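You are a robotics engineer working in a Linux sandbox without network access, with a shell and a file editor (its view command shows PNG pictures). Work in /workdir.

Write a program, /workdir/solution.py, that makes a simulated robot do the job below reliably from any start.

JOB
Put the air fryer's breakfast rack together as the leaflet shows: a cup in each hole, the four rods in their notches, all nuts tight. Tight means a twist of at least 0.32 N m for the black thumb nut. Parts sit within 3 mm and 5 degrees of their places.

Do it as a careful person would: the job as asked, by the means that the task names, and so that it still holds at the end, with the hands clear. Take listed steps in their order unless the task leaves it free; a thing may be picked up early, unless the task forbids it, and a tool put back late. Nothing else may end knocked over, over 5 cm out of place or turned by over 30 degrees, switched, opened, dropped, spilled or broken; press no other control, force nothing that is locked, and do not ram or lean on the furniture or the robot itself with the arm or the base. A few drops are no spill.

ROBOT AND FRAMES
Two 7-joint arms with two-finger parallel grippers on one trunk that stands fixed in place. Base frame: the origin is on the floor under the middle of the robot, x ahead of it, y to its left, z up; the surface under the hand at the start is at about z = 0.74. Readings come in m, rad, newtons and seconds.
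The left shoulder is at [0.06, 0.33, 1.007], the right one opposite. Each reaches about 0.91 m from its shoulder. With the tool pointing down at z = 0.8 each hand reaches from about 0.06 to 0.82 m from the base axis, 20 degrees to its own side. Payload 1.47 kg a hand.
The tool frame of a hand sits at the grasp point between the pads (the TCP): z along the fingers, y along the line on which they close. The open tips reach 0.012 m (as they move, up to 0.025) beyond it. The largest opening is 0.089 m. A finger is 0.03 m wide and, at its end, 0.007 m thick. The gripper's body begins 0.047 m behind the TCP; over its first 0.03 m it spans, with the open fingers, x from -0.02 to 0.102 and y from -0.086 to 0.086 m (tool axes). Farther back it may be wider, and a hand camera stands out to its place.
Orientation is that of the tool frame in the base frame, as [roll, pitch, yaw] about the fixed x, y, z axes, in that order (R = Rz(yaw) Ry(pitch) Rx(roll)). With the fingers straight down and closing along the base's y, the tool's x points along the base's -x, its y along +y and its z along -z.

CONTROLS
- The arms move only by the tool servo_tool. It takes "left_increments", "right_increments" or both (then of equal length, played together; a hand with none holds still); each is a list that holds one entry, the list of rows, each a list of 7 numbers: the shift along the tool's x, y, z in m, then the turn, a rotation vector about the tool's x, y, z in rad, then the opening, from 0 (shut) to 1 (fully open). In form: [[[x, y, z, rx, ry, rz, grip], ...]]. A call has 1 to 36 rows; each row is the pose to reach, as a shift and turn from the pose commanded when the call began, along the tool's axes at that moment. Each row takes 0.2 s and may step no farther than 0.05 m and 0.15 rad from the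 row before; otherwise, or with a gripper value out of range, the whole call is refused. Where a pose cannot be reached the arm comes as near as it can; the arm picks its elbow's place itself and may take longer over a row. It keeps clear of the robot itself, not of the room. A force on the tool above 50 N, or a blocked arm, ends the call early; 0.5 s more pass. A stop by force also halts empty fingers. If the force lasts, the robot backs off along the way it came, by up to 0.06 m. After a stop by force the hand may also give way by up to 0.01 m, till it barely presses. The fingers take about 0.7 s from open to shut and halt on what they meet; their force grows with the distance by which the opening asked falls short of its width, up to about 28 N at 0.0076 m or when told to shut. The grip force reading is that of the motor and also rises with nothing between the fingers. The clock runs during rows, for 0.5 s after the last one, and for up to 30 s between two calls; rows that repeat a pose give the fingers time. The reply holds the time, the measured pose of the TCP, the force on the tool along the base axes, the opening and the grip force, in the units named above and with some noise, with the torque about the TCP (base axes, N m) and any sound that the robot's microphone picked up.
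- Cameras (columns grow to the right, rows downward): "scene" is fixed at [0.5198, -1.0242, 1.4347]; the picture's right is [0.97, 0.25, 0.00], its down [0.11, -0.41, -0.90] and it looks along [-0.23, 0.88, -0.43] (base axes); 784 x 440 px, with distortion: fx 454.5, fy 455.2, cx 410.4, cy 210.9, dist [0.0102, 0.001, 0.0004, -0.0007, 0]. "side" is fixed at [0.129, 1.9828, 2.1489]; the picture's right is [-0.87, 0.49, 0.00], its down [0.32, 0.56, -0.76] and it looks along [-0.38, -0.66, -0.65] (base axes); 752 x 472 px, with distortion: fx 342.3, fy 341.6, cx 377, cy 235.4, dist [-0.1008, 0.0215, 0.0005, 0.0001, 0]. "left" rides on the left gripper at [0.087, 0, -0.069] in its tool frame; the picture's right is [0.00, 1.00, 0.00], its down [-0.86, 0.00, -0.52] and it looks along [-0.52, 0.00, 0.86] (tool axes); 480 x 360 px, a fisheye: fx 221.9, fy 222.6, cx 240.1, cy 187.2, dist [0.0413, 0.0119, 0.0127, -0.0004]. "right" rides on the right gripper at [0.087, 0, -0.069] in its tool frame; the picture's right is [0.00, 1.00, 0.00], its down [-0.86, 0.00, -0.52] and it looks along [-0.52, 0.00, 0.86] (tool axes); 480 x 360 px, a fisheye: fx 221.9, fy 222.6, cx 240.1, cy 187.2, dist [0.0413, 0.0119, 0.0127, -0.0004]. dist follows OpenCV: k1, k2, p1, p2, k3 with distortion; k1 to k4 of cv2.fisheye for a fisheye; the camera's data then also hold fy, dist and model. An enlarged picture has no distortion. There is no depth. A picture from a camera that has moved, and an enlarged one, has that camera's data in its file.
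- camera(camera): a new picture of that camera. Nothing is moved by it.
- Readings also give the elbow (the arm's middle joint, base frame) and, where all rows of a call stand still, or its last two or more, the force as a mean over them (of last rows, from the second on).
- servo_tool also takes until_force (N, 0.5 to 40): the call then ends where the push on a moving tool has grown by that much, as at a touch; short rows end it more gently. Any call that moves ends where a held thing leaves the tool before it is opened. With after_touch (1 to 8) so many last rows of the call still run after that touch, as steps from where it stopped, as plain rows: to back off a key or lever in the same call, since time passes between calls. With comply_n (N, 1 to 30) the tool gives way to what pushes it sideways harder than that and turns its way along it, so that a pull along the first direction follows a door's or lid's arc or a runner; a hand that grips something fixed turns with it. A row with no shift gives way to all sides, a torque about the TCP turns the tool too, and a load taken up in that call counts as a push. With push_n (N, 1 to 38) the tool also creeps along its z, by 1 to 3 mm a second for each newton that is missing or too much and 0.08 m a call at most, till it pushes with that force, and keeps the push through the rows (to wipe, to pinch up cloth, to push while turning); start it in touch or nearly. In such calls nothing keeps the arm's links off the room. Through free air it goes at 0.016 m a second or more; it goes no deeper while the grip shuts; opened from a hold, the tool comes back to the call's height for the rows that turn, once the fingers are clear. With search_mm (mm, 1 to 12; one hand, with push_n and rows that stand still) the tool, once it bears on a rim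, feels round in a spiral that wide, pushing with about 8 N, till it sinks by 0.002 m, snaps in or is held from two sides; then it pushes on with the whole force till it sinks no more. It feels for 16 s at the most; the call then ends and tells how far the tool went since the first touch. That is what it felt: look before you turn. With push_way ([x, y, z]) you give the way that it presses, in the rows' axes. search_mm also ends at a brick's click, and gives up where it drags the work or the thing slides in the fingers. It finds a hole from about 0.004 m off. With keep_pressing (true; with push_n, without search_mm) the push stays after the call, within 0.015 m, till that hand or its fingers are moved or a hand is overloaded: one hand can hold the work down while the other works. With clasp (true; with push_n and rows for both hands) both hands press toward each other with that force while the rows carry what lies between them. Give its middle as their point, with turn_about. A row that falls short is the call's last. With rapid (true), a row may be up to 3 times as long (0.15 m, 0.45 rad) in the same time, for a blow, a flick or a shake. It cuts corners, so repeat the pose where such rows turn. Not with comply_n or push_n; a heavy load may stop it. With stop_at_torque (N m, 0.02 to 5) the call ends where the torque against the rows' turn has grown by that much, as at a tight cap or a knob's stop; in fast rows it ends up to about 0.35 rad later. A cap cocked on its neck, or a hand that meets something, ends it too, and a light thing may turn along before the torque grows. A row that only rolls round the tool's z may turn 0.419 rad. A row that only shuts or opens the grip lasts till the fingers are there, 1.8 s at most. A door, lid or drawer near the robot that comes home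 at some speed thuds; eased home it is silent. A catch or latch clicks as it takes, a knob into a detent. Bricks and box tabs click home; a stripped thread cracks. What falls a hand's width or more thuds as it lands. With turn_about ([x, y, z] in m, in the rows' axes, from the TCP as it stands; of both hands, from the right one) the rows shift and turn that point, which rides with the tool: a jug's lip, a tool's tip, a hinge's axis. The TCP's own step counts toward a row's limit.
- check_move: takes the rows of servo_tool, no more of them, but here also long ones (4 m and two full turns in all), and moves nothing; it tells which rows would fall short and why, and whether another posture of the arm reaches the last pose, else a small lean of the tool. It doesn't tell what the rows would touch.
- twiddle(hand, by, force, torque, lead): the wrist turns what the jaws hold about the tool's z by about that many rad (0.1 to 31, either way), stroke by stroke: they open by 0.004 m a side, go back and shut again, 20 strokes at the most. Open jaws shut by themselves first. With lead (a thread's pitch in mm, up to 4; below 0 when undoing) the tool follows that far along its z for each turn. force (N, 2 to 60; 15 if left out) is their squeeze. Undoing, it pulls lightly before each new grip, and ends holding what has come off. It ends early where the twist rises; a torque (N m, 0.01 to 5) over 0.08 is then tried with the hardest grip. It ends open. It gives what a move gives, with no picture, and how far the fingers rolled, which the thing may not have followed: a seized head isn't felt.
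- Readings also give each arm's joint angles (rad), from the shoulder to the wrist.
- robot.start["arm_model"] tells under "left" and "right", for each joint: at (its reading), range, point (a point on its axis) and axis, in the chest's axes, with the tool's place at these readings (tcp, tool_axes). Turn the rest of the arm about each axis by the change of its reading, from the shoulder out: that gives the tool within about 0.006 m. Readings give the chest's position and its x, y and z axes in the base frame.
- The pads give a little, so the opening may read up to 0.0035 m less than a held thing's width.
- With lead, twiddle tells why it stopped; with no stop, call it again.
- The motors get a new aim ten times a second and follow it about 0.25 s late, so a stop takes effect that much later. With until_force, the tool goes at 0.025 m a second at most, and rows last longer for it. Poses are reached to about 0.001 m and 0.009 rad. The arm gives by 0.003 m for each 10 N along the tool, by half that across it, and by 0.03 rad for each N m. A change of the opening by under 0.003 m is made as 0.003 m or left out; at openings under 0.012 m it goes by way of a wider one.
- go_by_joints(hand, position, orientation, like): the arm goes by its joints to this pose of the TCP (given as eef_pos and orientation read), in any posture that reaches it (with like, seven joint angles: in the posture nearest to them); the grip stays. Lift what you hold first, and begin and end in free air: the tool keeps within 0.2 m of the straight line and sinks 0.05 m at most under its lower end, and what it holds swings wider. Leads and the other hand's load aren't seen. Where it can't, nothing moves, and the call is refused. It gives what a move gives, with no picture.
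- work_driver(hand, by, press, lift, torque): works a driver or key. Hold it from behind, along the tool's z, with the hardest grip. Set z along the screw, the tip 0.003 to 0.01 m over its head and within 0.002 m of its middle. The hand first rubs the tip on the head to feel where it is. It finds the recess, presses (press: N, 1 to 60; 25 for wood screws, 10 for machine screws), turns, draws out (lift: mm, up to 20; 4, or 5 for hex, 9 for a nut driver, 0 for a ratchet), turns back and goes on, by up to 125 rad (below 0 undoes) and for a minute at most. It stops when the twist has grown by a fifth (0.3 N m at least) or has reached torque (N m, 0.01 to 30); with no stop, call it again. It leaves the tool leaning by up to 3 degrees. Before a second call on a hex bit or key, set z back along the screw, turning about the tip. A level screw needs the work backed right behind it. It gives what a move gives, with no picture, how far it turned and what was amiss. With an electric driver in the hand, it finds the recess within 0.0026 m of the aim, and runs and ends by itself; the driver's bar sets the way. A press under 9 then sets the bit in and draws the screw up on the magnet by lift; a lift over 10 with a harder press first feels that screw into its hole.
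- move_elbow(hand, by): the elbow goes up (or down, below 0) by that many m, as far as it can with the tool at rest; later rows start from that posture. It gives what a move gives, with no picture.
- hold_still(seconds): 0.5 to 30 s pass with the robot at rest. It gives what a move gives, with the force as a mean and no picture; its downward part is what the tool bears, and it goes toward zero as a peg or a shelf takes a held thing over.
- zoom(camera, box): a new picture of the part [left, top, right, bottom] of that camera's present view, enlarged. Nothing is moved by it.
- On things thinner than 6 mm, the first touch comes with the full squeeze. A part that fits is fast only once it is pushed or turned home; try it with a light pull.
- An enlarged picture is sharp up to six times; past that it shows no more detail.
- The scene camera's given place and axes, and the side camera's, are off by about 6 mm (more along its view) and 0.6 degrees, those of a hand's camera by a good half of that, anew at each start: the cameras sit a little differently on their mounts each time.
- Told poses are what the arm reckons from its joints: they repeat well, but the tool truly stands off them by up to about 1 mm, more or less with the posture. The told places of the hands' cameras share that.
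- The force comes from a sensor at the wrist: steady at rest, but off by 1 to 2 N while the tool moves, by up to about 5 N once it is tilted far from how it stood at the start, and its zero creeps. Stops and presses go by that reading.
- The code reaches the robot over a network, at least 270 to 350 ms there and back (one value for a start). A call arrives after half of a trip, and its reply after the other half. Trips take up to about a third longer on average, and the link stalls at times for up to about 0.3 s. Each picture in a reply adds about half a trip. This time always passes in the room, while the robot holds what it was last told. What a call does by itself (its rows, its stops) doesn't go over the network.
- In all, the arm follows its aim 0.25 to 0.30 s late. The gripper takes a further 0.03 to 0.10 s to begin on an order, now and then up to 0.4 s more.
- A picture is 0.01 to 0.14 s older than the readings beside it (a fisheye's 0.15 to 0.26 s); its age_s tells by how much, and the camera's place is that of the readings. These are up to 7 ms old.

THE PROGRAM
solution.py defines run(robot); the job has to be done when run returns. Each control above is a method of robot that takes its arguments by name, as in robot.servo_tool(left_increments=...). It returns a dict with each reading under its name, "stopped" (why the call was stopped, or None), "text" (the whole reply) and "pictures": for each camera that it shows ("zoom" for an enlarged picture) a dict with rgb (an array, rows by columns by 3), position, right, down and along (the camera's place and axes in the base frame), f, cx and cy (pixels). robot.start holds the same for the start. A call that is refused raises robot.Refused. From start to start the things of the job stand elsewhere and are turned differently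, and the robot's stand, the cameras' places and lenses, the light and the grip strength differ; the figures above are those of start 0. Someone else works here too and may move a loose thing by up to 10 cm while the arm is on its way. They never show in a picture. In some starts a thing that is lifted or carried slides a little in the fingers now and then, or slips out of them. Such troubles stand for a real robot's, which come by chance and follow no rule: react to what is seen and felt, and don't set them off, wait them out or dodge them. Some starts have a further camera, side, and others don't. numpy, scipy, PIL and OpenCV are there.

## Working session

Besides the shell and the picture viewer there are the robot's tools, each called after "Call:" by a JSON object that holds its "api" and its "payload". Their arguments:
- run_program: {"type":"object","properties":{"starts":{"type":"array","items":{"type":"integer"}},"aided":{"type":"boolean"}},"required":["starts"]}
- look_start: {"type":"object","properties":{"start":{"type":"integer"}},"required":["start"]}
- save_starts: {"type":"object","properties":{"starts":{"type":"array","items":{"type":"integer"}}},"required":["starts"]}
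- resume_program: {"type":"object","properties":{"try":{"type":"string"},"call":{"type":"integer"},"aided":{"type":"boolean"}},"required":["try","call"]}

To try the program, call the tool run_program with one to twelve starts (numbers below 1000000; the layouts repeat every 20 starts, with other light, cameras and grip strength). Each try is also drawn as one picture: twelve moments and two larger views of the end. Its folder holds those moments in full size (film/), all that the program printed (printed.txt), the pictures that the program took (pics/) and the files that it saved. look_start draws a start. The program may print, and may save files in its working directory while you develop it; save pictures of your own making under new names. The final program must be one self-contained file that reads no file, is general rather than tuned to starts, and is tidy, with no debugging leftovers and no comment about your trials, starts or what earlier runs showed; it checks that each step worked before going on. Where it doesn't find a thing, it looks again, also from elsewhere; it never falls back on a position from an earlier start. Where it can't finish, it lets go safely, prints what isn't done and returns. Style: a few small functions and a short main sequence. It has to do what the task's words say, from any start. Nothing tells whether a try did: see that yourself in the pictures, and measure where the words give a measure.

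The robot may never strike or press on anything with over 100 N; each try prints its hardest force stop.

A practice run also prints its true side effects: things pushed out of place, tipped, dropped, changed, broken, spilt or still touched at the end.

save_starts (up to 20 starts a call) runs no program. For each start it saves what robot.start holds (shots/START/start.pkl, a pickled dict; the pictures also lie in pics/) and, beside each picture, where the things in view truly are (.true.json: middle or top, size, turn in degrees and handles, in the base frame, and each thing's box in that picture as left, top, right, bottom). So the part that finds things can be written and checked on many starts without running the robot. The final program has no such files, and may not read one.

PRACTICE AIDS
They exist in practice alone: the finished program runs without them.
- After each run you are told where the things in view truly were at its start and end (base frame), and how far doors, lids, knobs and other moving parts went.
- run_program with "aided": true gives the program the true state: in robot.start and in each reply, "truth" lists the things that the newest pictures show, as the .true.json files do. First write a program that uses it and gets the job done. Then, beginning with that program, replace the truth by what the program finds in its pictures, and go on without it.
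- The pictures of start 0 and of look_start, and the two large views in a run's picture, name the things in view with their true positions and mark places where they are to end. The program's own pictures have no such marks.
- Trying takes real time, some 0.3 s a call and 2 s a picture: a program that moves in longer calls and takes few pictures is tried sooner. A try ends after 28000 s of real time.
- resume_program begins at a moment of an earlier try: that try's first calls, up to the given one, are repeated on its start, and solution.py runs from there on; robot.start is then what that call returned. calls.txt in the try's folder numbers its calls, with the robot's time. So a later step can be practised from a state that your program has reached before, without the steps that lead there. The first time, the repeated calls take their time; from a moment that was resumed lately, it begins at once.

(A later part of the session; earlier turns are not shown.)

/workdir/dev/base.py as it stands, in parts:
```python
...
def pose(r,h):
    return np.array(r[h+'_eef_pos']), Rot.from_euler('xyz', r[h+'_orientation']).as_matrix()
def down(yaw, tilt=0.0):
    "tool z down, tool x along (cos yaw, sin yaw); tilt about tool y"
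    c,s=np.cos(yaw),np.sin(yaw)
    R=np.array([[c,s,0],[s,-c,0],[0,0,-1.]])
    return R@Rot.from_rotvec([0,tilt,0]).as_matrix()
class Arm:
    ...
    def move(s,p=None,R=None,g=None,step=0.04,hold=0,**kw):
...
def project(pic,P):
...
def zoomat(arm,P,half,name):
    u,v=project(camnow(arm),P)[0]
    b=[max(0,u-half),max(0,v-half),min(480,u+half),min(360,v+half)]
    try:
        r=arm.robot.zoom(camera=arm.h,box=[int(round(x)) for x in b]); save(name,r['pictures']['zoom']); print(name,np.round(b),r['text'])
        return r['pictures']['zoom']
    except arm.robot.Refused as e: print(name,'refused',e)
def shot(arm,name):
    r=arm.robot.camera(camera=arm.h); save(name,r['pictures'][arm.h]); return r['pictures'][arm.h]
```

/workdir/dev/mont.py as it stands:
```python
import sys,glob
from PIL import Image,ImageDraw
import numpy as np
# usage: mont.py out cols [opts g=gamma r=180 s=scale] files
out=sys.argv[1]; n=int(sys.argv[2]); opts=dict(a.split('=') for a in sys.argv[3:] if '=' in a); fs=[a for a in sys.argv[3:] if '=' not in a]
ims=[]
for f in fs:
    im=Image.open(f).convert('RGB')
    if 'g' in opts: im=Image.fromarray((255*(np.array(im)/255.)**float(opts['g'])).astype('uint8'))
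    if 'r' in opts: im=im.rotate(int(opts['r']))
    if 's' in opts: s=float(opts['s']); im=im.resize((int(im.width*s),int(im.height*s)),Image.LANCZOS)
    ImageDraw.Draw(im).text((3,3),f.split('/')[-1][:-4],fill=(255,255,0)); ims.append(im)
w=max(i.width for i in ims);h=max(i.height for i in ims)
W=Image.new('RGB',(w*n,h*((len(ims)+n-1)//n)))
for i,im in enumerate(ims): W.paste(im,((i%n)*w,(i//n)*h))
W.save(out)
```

```bash
cd /workdir/runs/003_start0; python3 ../../dev/mont.py /tmp/a.png 3 g=0.7 r=180 lz8.png lz7.png lz6.png lz5.png lz4.png lz3.png lz2.png lz1.png lz0.png; python3 ../../dev/mont.py /tmp/b.png 4 g=0.6 base_z.png base_z1.png base_z2.png plate_z.png plate_z1.png plate_z2.png cup_z.png frames_z.png frames_z1.png keep_z.png keep_z1.png nuts_z.png rods_z.png rods_z1.png rods_z2.png nuts.png
```

```text
(no output)
```

View /tmp/a.png

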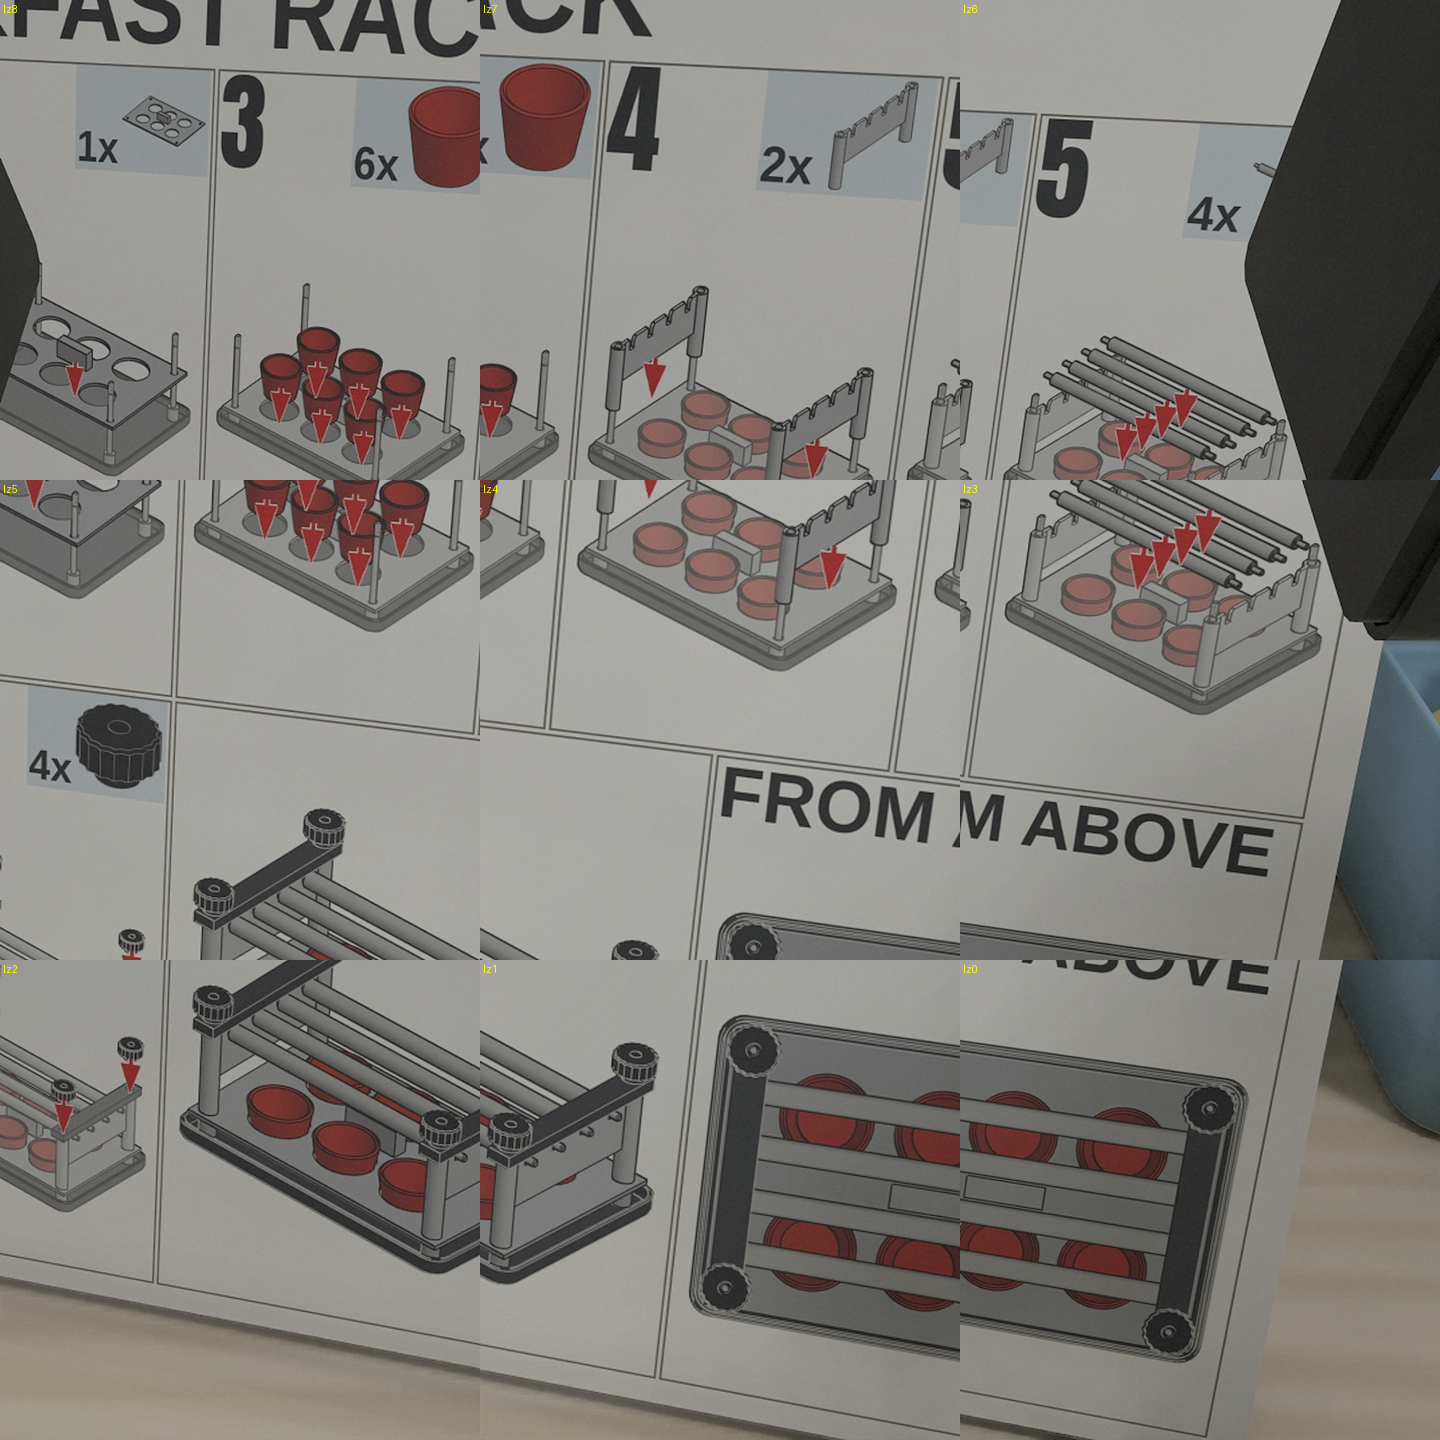

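View /tmp/b.png

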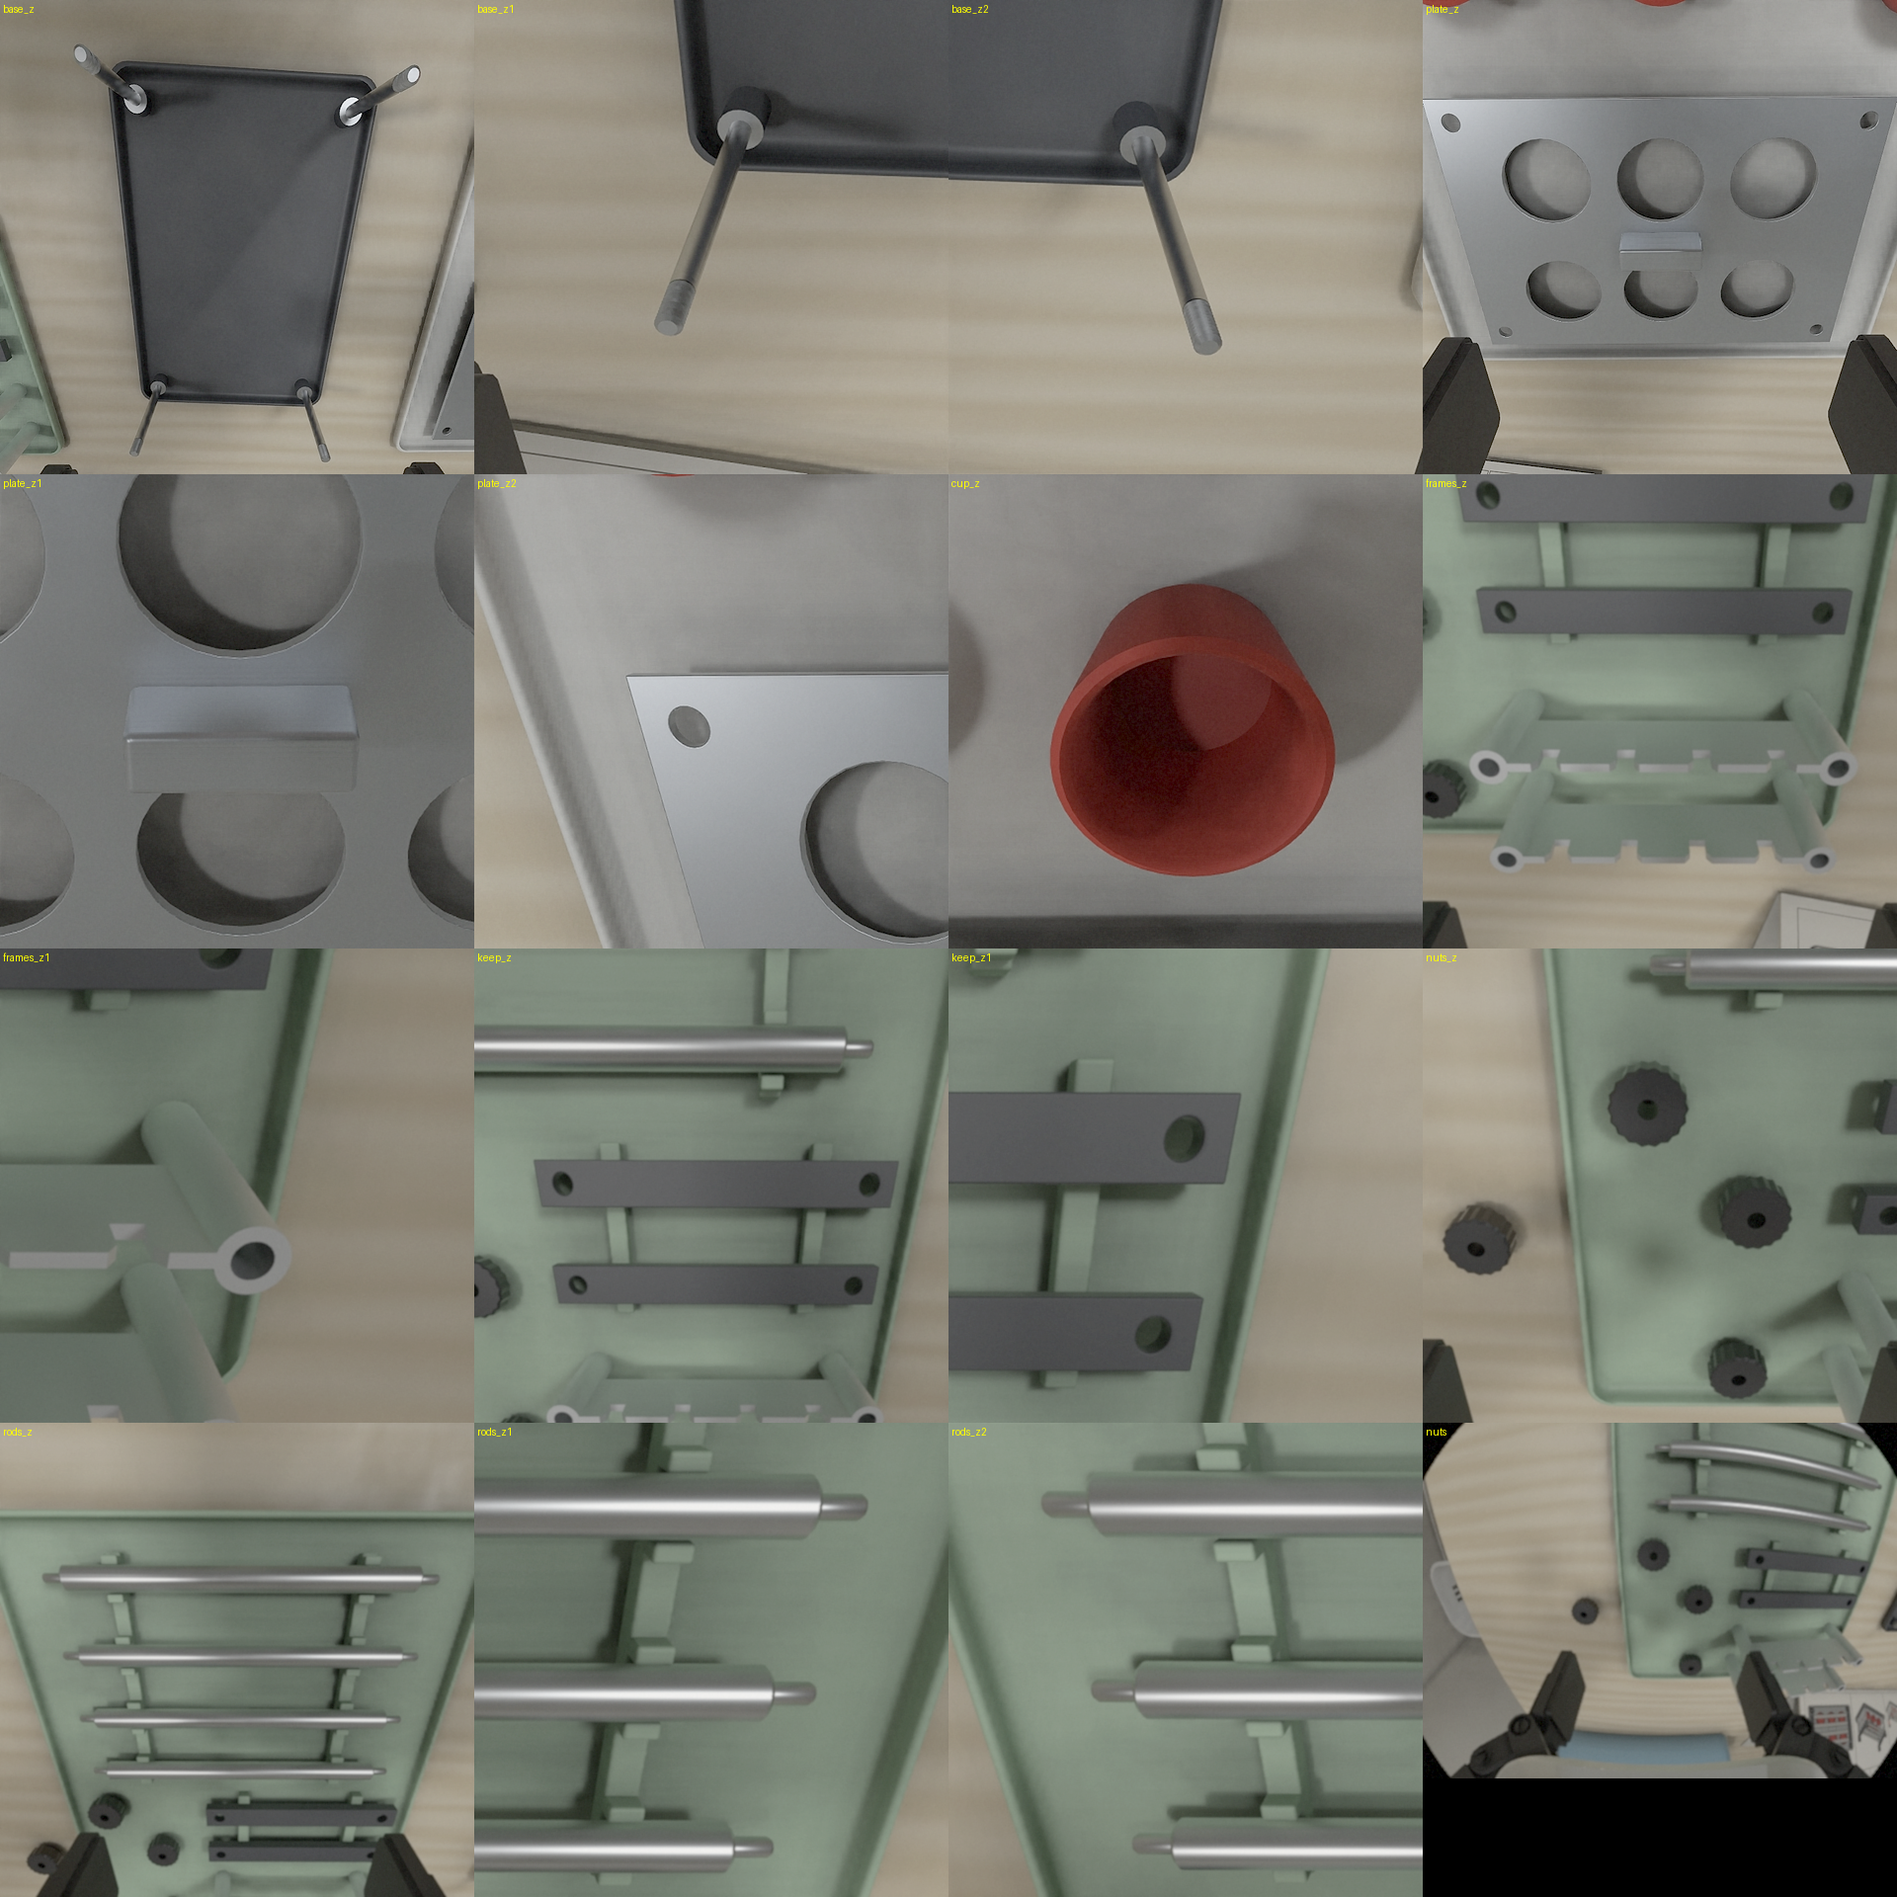

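```bash
cd /workdir; cat > solution.py <<'E'
exec(open('/workdir/dev/base.py').read())
def err(a,tag=''):
    p,R=pose(a.r,a.h)
    print(tag,'err mm',np.round((p-a.p)*1e3,1),'mrad',np.round(Rot.from_matrix(R@a.R.T).as_rotvec()*1e3,0),'j',a.r[a.h+'_joint angles'],'t',a.r['clock'])
def zs(a,P,half,name):
    pic=zoomat(a,P,half,name)
    if pic is not None:
        pic['tcp']=pose(a.r,a.h); pickle.dump(pic,open(name+'.pkl','wb'))
def run(robot):
    t0=time.time()
    L=Arm(robot,'left'); A=Arm(robot,'right')
    L.move([0.35,0.45,1.05])
    k=0
    for yaw in (180,90,0,-80):
        A.move(A.p*[1,1,0]+[0,0,0.96],down(np.radians(yaw)))
        A.move([0.475,0.138,0.93]); err(A,'big')
        A.move(hold=3); err(A,'hold')
        c=np.array([0.475,0.138,0.]); a=np.radians(177); u=np.array([np.cos(a),np.sin(a),0]); v=np.array([-np.sin(a),np.cos(a),0])
        shot(A,f'b{k}')
        for j,(su,sv) in enumerate(((1,1),(1,-1),(-1,-1),(-1,1))):
            zs(A,c+su*.09*u+sv*.06*v+[0,0,0.81],55,f'b{k}_{j}')
        k+=1
    for d in (0.0003,0.0003,0.0003,-0.0003,-0.0003,-0.0003,0.001,-0.001):
        A.move(A.p+[d,d,0]); err(A,f'small{d}')
    print('real',time.time()-t0)
    A.move([0.475,0.138,0.98],down(0)); A.move([0.40,-0.2,0.98],down(np.pi/2))
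    for k,(P,yaw,pts) in enumerate([([0.59,-0.11,0.87],90,[[0.593,-0.05,0.79],[0.593,-0.17,0.79]]),([0.59,-0.11,0.87],0,[[0.593,-0.05,0.79],[0.593,-0.17,0.79],[0.593,-0.11,0.79]]),
          ([0.51,-0.11,0.85],0,[[0.51,-0.05,0.755],[0.51,-0.17,0.755]]),([0.51,-0.11,0.85],90,[[0.51,-0.05,0.755],[0.51,-0.17,0.755]]),
          ([0.53,-0.24,0.82],90,[[0.51,-0.255,0.75],[0.545,-0.21,0.75]]),([0.40,-0.155,0.85],0,[[0.43,-0.07,0.755],[0.43,-0.24,0.755]])]):
        A.move(A.p*[1,1,0]+[0,0,0.9]); A.move(P[:2]+[0.9],down(np.radians(yaw))); A.move(P); err(A)
        for j,q in enumerate(pts): zs(A,q,50,f'm{k}_{j}')
    # touch table
    A.move([0.40,-0.36,0.85],down(np.pi/2))
    for g in (1.0,0.7,0.5,0.3,0.15,0.0):
        A.move([0.40,-0.36,0.775],g=g,hold=4)
        r=A.move([0.40,-0.36,0.745],until_force=4,step=0.002)
        print('g',g,r['right_finger_gap'],r['right_eef_pos'],r['right_ft_force'],r['stopped'])
        r=robot.hold_still(seconds=0.5); print('   ',r['right_eef_pos'],r['right_ft_force'])
    print(A.r['text'])
    A.move([0.40,-0.36,0.85]); A.move([0.40,-0.1,0.98]); 
    # side views of the fingers
    L.move([0.40,0.12,1.03],down(np.radians(270),0.0)); L.move([0.40,0.08,0.97],down(np.radians(450-360+0),0) if False else down(np.radians(270),0.0))
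    print('real',time.time()-t0)
    print(robot.check_move(right_increments=[[[0.0,0,0,0,0,2.5,1],[0.6,0,0,0,0,2.5,1]]])['text'])
E
```

```text
(no output)
```

Call:
{"api": "run_program", "payload": {"starts": [0]}}

```text
start 0: the program ran to its end; ended at 149 s after 98 calls; force stops 0; side effects: none; picture: runs/004_start0/film.png
truly, at the start (base frame, m): rack base middle [0.475, 0.138, 0.79], turned 177.0 degrees; cup plate middle [0.55, 0.415, 0.766], turned -90.0 degrees; egg cup middle [0.433, 0.519, 0.759], turned -143.0 degrees; egg cup middle [0.425, 0.415, 0.759], turned -90.0 degrees; egg cup middle [0.425, 0.339, 0.759], turned -90.0 degrees; egg cup middle [0.351, 0.491, 0.759], turned -90.0 degrees; egg cup middle [0.351, 0.415, 0.759], turned -90.0 degrees; egg cup middle [0.351, 0.339, 0.759], turned -90.0 degrees; side frame middle [0.613, -0.11, 0.775], turned -90.0 degrees; keeper bar middle [0.531, -0.11, 0.756], turned -90.0 degrees; side frame middle [0.573, -0.11, 0.775], turned -90.0 degrees; keeper bar middle [0.493, -0.11, 0.756], turned -90.0 degrees; sausage rod middle [0.452, -0.155, 0.758], turned 0.0 degrees; sausage rod middle [0.414, -0.155, 0.758], turned 0.0 degrees; sausage rod middle [0.376, -0.155, 0.758], turned 0.0 degrees; sausage rod middle [0.338, -0.155, 0.758], turned 0.0 degrees
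truly, at the end (base frame, m): rack base middle [0.475, 0.138, 0.79], turned 177.0 degrees; cup plate middle [0.55, 0.415, 0.766], turned -90.0 degrees; egg cup middle [0.433, 0.519, 0.759], turned -143.0 degrees; egg cup middle [0.425, 0.415, 0.759], turned -90.0 degrees; egg cup middle [0.425, 0.339, 0.759], turned -90.0 degrees; egg cup middle [0.351, 0.491, 0.759], turned -90.0 degrees; egg cup middle [0.351, 0.415, 0.759], turned -90.0 degrees; egg cup middle [0.351, 0.339, 0.759], turned -90.0 degrees; side frame middle [0.613, -0.11, 0.775], turned -90.0 degrees; keeper bar middle [0.531, -0.11, 0.756], turned -90.0 degrees; side frame middle [0.573, -0.11, 0.775], turned -90.0 degrees; keeper bar middle [0.493, -0.11, 0.756], turned -90.0 degrees; sausage rod middle [0.452, -0.155, 0.758], turned 0.0 degrees; sausage rod middle [0.414, -0.155, 0.758], turned 0.0 degrees; sausage rod middle [0.376, -0.155, 0.758], turned 0.0 degrees; sausage rod middle [0.338, -0.155, 0.758], turned 0.0 degrees
 as the tool got
    [0.4, -0.3602, 0.7637] [0.1, 0.0, 0.3]
stopped stopped in row 7 (right hand): the force on the tool changed by as much as was asked; the commanded pose now lies on the row's line, as far along as the tool got
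g 0.3 0.0268 [0.3992, -0.3594, 0.7651] [-0.1, -0.3, 0.4] stopped in row 7 (right hand): the force on the tool changed by as much as was asked; the commanded pose now lies on the row's line, as far along as the tool got
    [0.3991, -0.3593, 0.7651] [-0.3, -0.1, 0.2]
stopped stopped in row 7 (right hand): the force on the tool changed by as much as was asked; the commanded pose now lies on the row's line, as far along as the tool got
g 0.15 0.0128 [0.4002, -0.3607, 0.7651] [-0.2, -0.5, 0.9] stopped in row 7 (right hand): the force on the tool changed by as much as was asked; the commanded pose now lies on the row's line, as far along as the tool got
    [0.4002, -0.3606, 0.7651] [0.0, -0.1, 0.8]
stopped stopped in row 8 (right hand): the force on the tool changed by as much as was asked; the commanded pose now lies on the row's line, as far along as the tool got
g 0.0 0.0 [0.4001, -0.3599, 0.7643] [-0.2, 0.0, 0.5] stopped in row 8 (right hand): the force on the tool changed by as much as was asked; the commanded pose now lies on the row's line, as far along as the tool got
    [0.4, -0.3597, 0.7643] [0.1, 0.4, 0.0]
clock: 136.9
left_eef_pos: [0.3507, 0.4495, 1.0507]
left_orientation: [3.142, 0.002, -3.141]
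left_ft_force: [0.1, -0.6, 0.2]
left_ft_torque: [0.07, 0.03, -0.01]
left_finger_gap: 0.0888
left_gripper_force: 0.2
left_joint angles: [0.845, -0.965, -0.775, 2.265, -0.614, 1.655, -2.866]
left_elbow: [-0.058, 0.5181, 1.2051]
right_eef_pos: [0.4001, -0.3599, 0.7643]
right_orientation: [-3.141, 0.0, 1.57]
right_ft_force: [-0.2, 0.0, 0.5]
right_ft_torque: [-0.04, -0.01, 0.01]
right_finger_gap: 0.0
right_gripper_force: 22.6
right_joint angles: [1.463, -0.728, -1.686, 2.618, -1.136, 0.817, -0.857]
right_elbow: [0.0899, -0.534, 1.222]
right joints allow a turn about the tool's z of: [4.538, -2.269]
chest position: [0.0002, -0.0, 1.007]
chest axes: [[1.0, 0.0, 0.0], [0.0, 1.0, 0.0], [0.0, 0.0, 1.0]]
stopped in row 8 (right hand): the force on the tool changed by as much as was asked; the commanded pose now lies on the row's line, as far along as the tool got
real 62.04950165748596
right hand would fall short: row 2 (row 2: the arm would meet the other arm; short by 0.499 m and 0.0 rad; no clear posture reaches the last pose from here)
```

```bash
cd /workdir; grep -v "times; it" runs/004_start0/printed.txt | cut -c1-220
```

```text
big err mm [-0.5  0.   0.1] mrad [-2.  2.  1.] j [1.138, 0.604, -0.412, 1.356, 0.243, 1.232, -2.433] t 7.5
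hold err mm [-0.4  0.1  0.6] mrad [-1. -0.  1.] j [1.138, 0.604, -0.412, 1.358, 0.243, 1.23, -2.433] t 9.2
big err mm [0.4 0.2 1.5] mrad [ 2. -4.  2.] j [1.326, 0.672, -0.702, 1.351, 0.435, 1.269, -0.967] t 17.1
hold err mm [0.2 0.2 0.7] mrad [ 2. -2.  2.] j [1.326, 0.672, -0.702, 1.353, 0.435, 1.267, -0.967] t 18.8
big err mm [-0.1 -0.5 -0.1] mrad [-2. -2. -0.] j [1.461, 0.775, -0.949, 1.339, 0.623, 1.335, 0.511] t 26.8
hold err mm [-0.5 -0.1  0. ] mrad [ 0. -2.  2.] j [1.463, 0.775, -0.949, 1.34, 0.623, 1.333, 0.511] t 28.5
big err mm [-0.1 -0.3  1.2] mrad [-2.  0.  0.] j [1.543, 0.888, -1.152, 1.319, 0.798, 1.422, 1.833] t 36.4
hold err mm [-0.4  0.5  0. ] mrad [-2.  0.  0.] j [1.541, 0.892, -1.15, 1.316, 0.799, 1.421, 1.833] t 38.1
small0.0003 err mm [-0.7  0.2  0. ] mrad [-2.  0.  0.] j [1.541, 0.892, -1.15, 1.316, 0.799, 1.421, 1.833] t 42.8
small0.0003 err mm [-1.  -0.1  0. ] mrad [-2.  0.  0.] j [1.541, 0.892, -1.15, 1.316, 0.799, 1.421, 1.833] t 43.9
small0.0003 err mm [-0.1 -0.1 -0.1] mrad [-2.  0.  0.] j [1.536, 0.894, -1.148, 1.311, 0.799, 1.422, 1.833] t 45.0
small-0.0003 err mm [0.2 0.2 0. ] mrad [-2.  0.  0.] j [1.538, 0.894, -1.148, 1.311, 0.799, 1.422, 1.833] t 46.2
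small-0.0003 err mm [-0.4  0.2  0.2] mrad [-2. -2.  0.] j [1.541, 0.89, -1.15, 1.316, 0.799, 1.421, 1.833] t 47.4
small-0.0003 err mm [-0.1  0.5  0.1] mrad [-2.  0.  0.] j [1.541, 0.89, -1.15, 1.316, 0.799, 1.421, 1.833] t 48.5
small0.001 err mm [-0.2  0.6  0.3] mrad [-2.  0.  0.] j [1.536, 0.894, -1.147, 1.307, 0.799, 1.424, 1.834] t 49.7
small-0.001 err mm [-0.1  0.3  0.3] mrad [-2. -2.  0.] j [1.541, 0.89, -1.15, 1.318, 0.798, 1.421, 1.833] t 50.8
real 23.721266984939575
 err mm [-0.7  0.7  0.9] mrad [-2. -0.  0.] j [2.676, -0.777, -2.023, 1.693, -0.756, 1.169, -0.71] t 62.0
 err mm [-0.5  0.7  0.2] mrad [ 1.  3. -0.] j [2.803, -0.644, -2.232, 1.707, -0.565, 1.08, 0.752] t 69.5
 err mm [0.1 0.3 0. ] mrad [ 0.  5. -0.] j [2.653, -0.459, -2.124, 2.054, -0.499, 0.902, 0.806] t 75.5
 err mm [-0.4  0.4  0.2] mrad [ 2. -0. -2.] j [2.477, -0.67, -1.88, 2.035, -0.764, 1.023, -0.588] t 83.0
 err mm [-0.8  0.6 -0.1] mrad [2. 0. 0.] j [2.164, -0.691, -1.881, 2.138, -0.836, 0.951, -0.801] t 89.0
 err mm [0.2 0.  0.1] mrad [-2.  3.  0.] j [1.553, -0.204, -1.084, 2.513, -0.267, 0.747, 0.679] t 96.8
stopped stopped in row 15 (right hand): the force on the tool changed by as much as was asked; the commanded pose now lies on the row's line, as far along as the tool got
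g 1.0 0.0888 [0.4001, -0.36, 0.7522] [0.1, 0.2, 0.9] stopped in row 15 (right hand): the force on the tool changed by as much as was asked; the commanded pose now lies on the row's line, as far along as the tool got
    [0.4, -0.3601, 0.7522] [-0.1, 0.1, 0.5]
stopped stopped in row 10 (right hand): the force on the tool changed by as much as was asked; the commanded pose now lies on the row's line, as far along as the tool got
g 0.7 0.062 [0.4003, -0.3597, 0.7608] [-0.1, 0.1, 0.4] stopped in row 10 (right hand): the force on the tool changed by as much as was asked; the commanded pose now lies on the row's line, as far along as the tool got
    [0.4001, -0.3598, 0.7608] [0.2, 0.0, 0.4]
stopped stopped in row 8 (right hand): the force on the tool changed by as much as was asked; the commanded pose now lies on the row's line, as far along as the tool got
g 0.5 0.044 [0.4002, -0.3604, 0.7637] [0.1, 0.0, 0.3] stopped in row 8 (right hand): the force on the tool changed by as much as was asked; the commanded pose now lies on the row's line, as far along as the tool got
    [0.4, -0.3602, 0.7637] [0.1, 0.0, 0.3]
stopped stopped in row 7 (right hand): the force on the tool changed by as much as was asked; the commanded pose now lies on the row's line, as far along as the tool got
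g 0.3 0.0268 [0.3992, -0.3594, 0.7651] [-0.1, -0.3, 0.4] stopped in row 7 (right hand): the force on the tool changed by as much as was asked; the commanded pose now lies on the row's line, as far along as the tool got
    [0.3991, -0.3593, 0.7651] [-0.3, -0.1, 0.2]
stopped stopped in row 7 (right hand): the force on the tool changed by as much as was asked; the commanded pose now lies on the row's line, as far along as the tool got
g 0.15 0.0128 [0.4002, -0.3607, 0.7651] [-0.2, -0.5, 0.9] stopped in row 7 (right hand): the force on the tool changed by as much as was asked; the commanded pose now lies on the row's line, as far along as the tool got
    [0.4002, -0.3606, 0.7651] [0.0, -0.1, 0.8]
stopped stopped in row 8 (right hand): the force on the tool changed by as much as was asked; the commanded pose now lies on the row's line, as far along as the tool got
g 0.0 0.0 [0.4001, -0.3599, 0.7643] [-0.2, 0.0, 0.5] stopped in row 8 (right hand): the force on the tool changed by as much as was asked; the commanded pose now lies on the row's line, as far along as the tool got
    [0.4, -0.3597, 0.7643] [0.1, 0.4, 0.0]
clock: 136.9
left_eef_pos: [0.3507, 0.4495, 1.0507]
left_orientation: [3.142, 0.002, -3.141]
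left_ft_force: [0.1, -0.6, 0.2]
left_ft_torque: [0.07, 0.03, -0.01]
left_finger_gap: 0.0888
left_gripper_force: 0.2
left_joint angles: [0.845, -0.965, -0.775, 2.265, -0.614, 1.655, -2.866]
left_elbow: [-0.058, 0.5181, 1.2051]
right_eef_pos: [0.4001, -0.3599, 0.7643]
right_orientation: [-3.141, 0.0, 1.57]
right_ft_force: [-0.2, 0.0, 0.5]
right_ft_torque: [-0.04, -0.01, 0.01]
right_finger_gap: 0.0
right_gripper_force: 22.6
right_joint angles: [1.463, -0.728, -1.686, 2.618, -1.136, 0.817, -0.857]
right_elbow: [0.0899, -0.534, 1.222]
right joints allow a turn about the tool's z of: [4.538, -2.269]
chest position: [0.0002, -0.0, 1.007]
chest axes: [[1.0, 0.0, 0.0], [0.0, 1.0, 0.0], [0.0, 0.0, 1.0]]
stopped in row 8 (right hand): the force on the tool changed by as much as was asked; the commanded pose now lies on the row's line, as far along as the tool got
real 62.04950165748596
right hand would fall short: row 2 (row 2: the arm would meet the other arm; short by 0.499 m and 0.0 rad; no clear posture reaches the last pose from here)
```

```bash
cd /workdir/runs/004_start0; python3 ../../dev/mont.py /tmp/a.png 5 g=0.6 s=0.75 b0.png b0_?.png b1.png b1_?.png m0_?.png m1_?.png m3_?.png m4_?.png m5_0.png; ls *.png | tr '\n' ' '
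```

```text
b0.png b0_0.png b0_1.png b0_2.png b0_3.png b1.png b1_0.png b1_1.png b1_2.png b1_3.png b2.png b2_0.png b2_1.png b2_2.png b2_3.png b3.png b3_0.png b3_1.png b3_2.png b3_3.png film.png m0_0.png m0_1.png m1_0.png m1_1.png m1_2.png m2_0.png m2_1.png m3_0.png m3_1.png m4_0.png m4_1.png m5_0.png m5_1.png 
```

View /tmp/a.png

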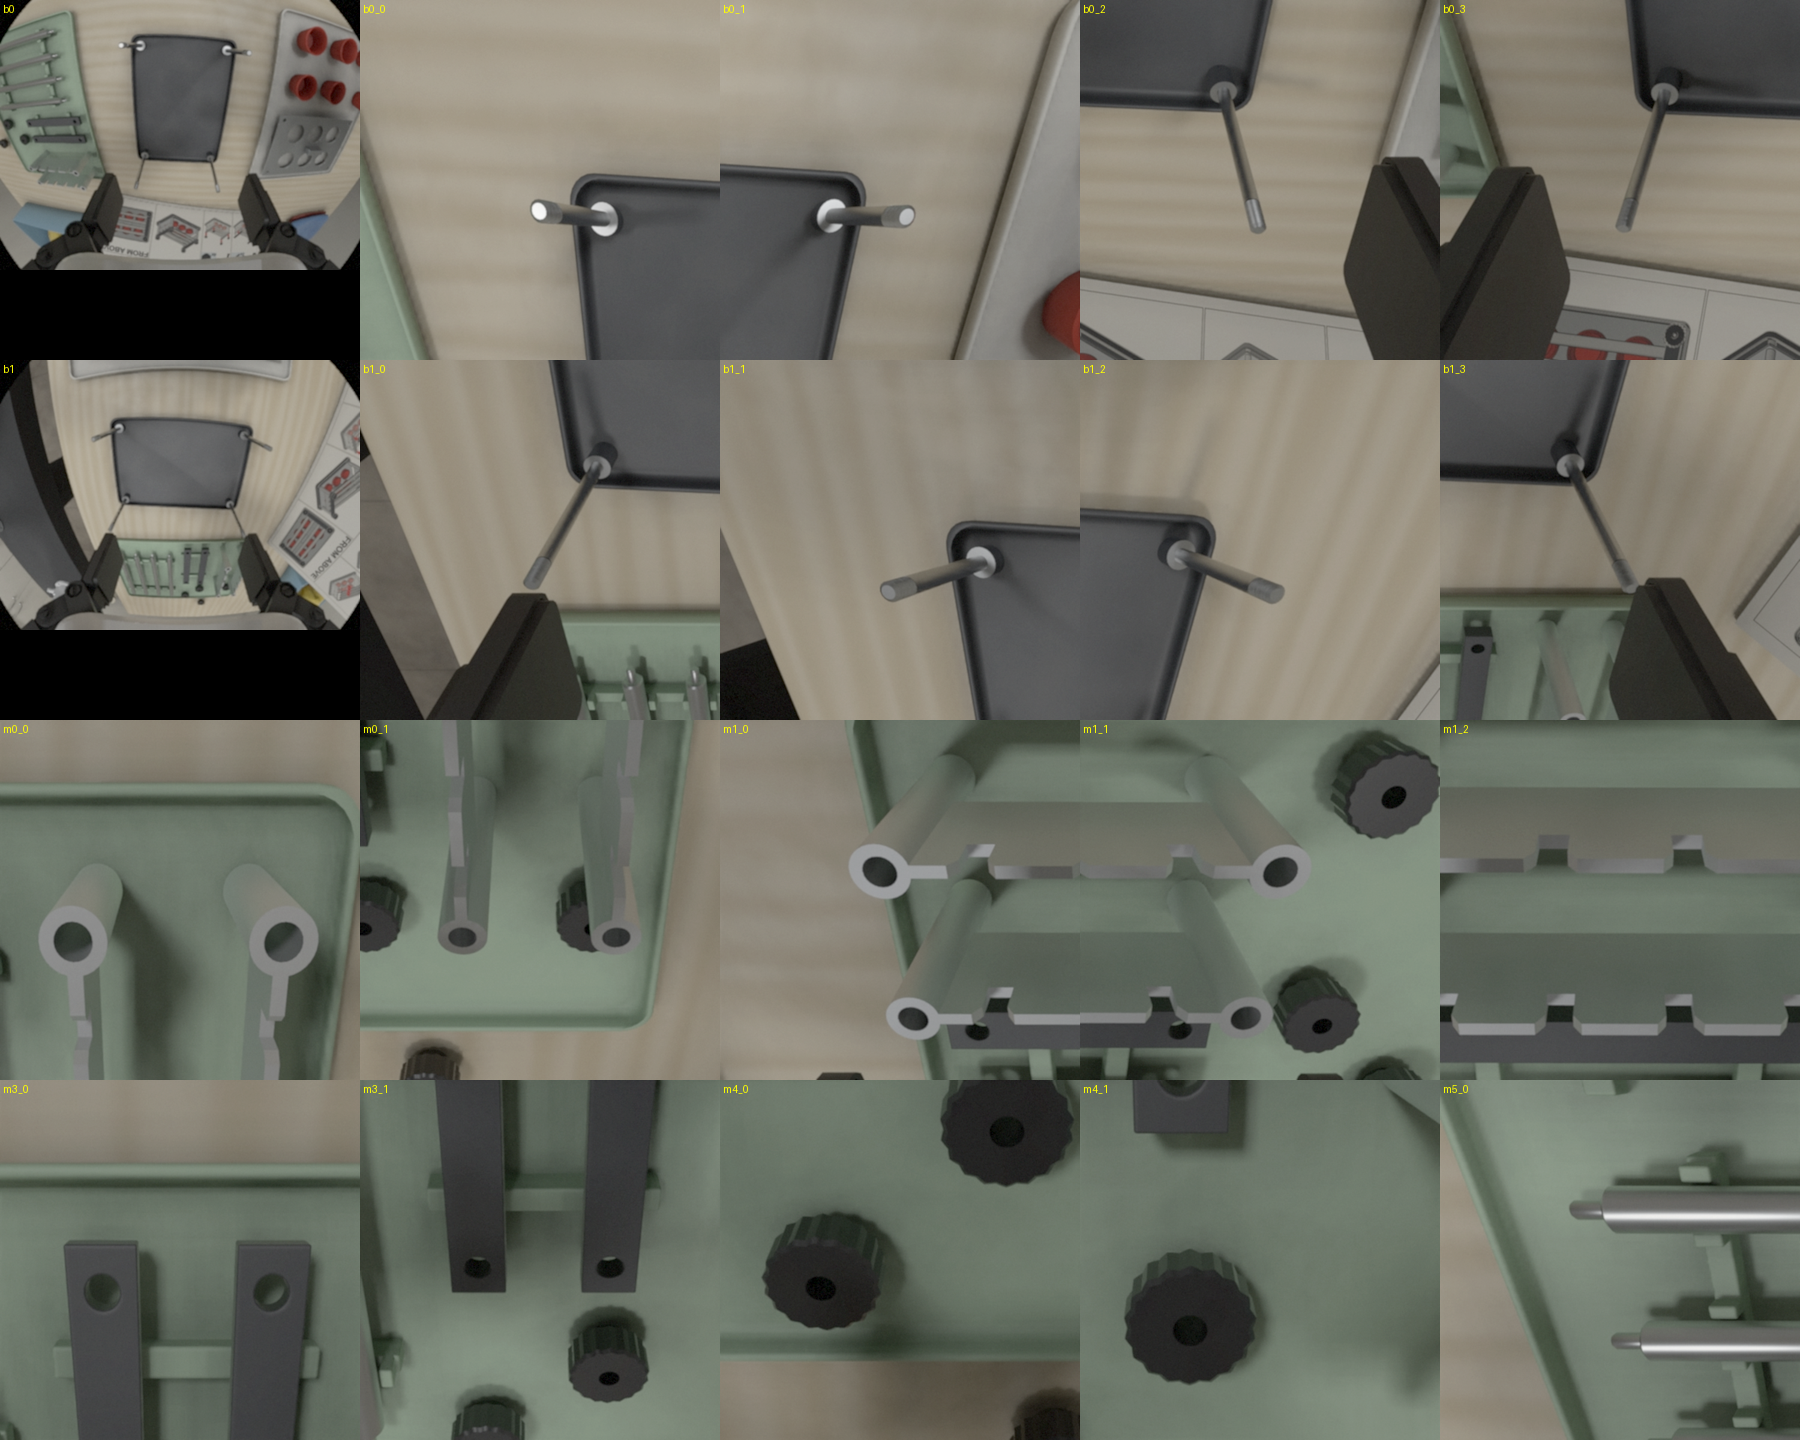

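```bash
cd /workdir; cat > dev/ortho.py <<'E'
import pickle,sys,cv2,numpy as np
exec(open('/workdir/dev/base.py').read())
def ortho(pic,c,half,res,z):
    n=int(2*half/res); g=(np.arange(n)-n/2)*res
    Y,X=np.meshgrid(c[1]-g,c[0]-g)
    uv=project(pic,np.c_[X.ravel(),Y.ravel(),np.full(X.size,z)]).astype('f').reshape(n,n,2)
    im=cv2.remap(pic['rgb'],uv[...,0],uv[...,1],cv2.INTER_CUBIC)
    im=(255*(im/255.)**0.6).astype('uint8')
    st=0.01 if half<0.06 else 0.02
    for k in np.arange(-int(half/st),int(half/st)+1):
        i=int(n/2+k*st/res); 
        if 0<=i<n: im[i,::4]=(255,255,0); im[::4,i]=(255,255,0)
    return im
if __name__=='__main__':
    L=lambda r,n:pickle.load(open(f'/workdir/runs/{r}_start0/{n}.pkl','rb'))
    ims=[ortho(L('003','plate_z'),(0.55,0.415),0.12,0.0003,0.757),ortho(L('003','base_z'),(0.475,0.138),0.12,0.0003,0.76),
         ortho(L('004','m1_0'),(0.573,-0.07),0.04,0.0001,0.806),ortho(L('004','m5_0'),(0.44,-0.075),0.04,0.0001,0.758)]
    cv2.imwrite('/tmp/a.png',np.vstack([np.hstack(ims[:2]),np.hstack(ims[2:])])[...,::-1])
E
python3 dev/ortho.py
```

```text
(no output)
```

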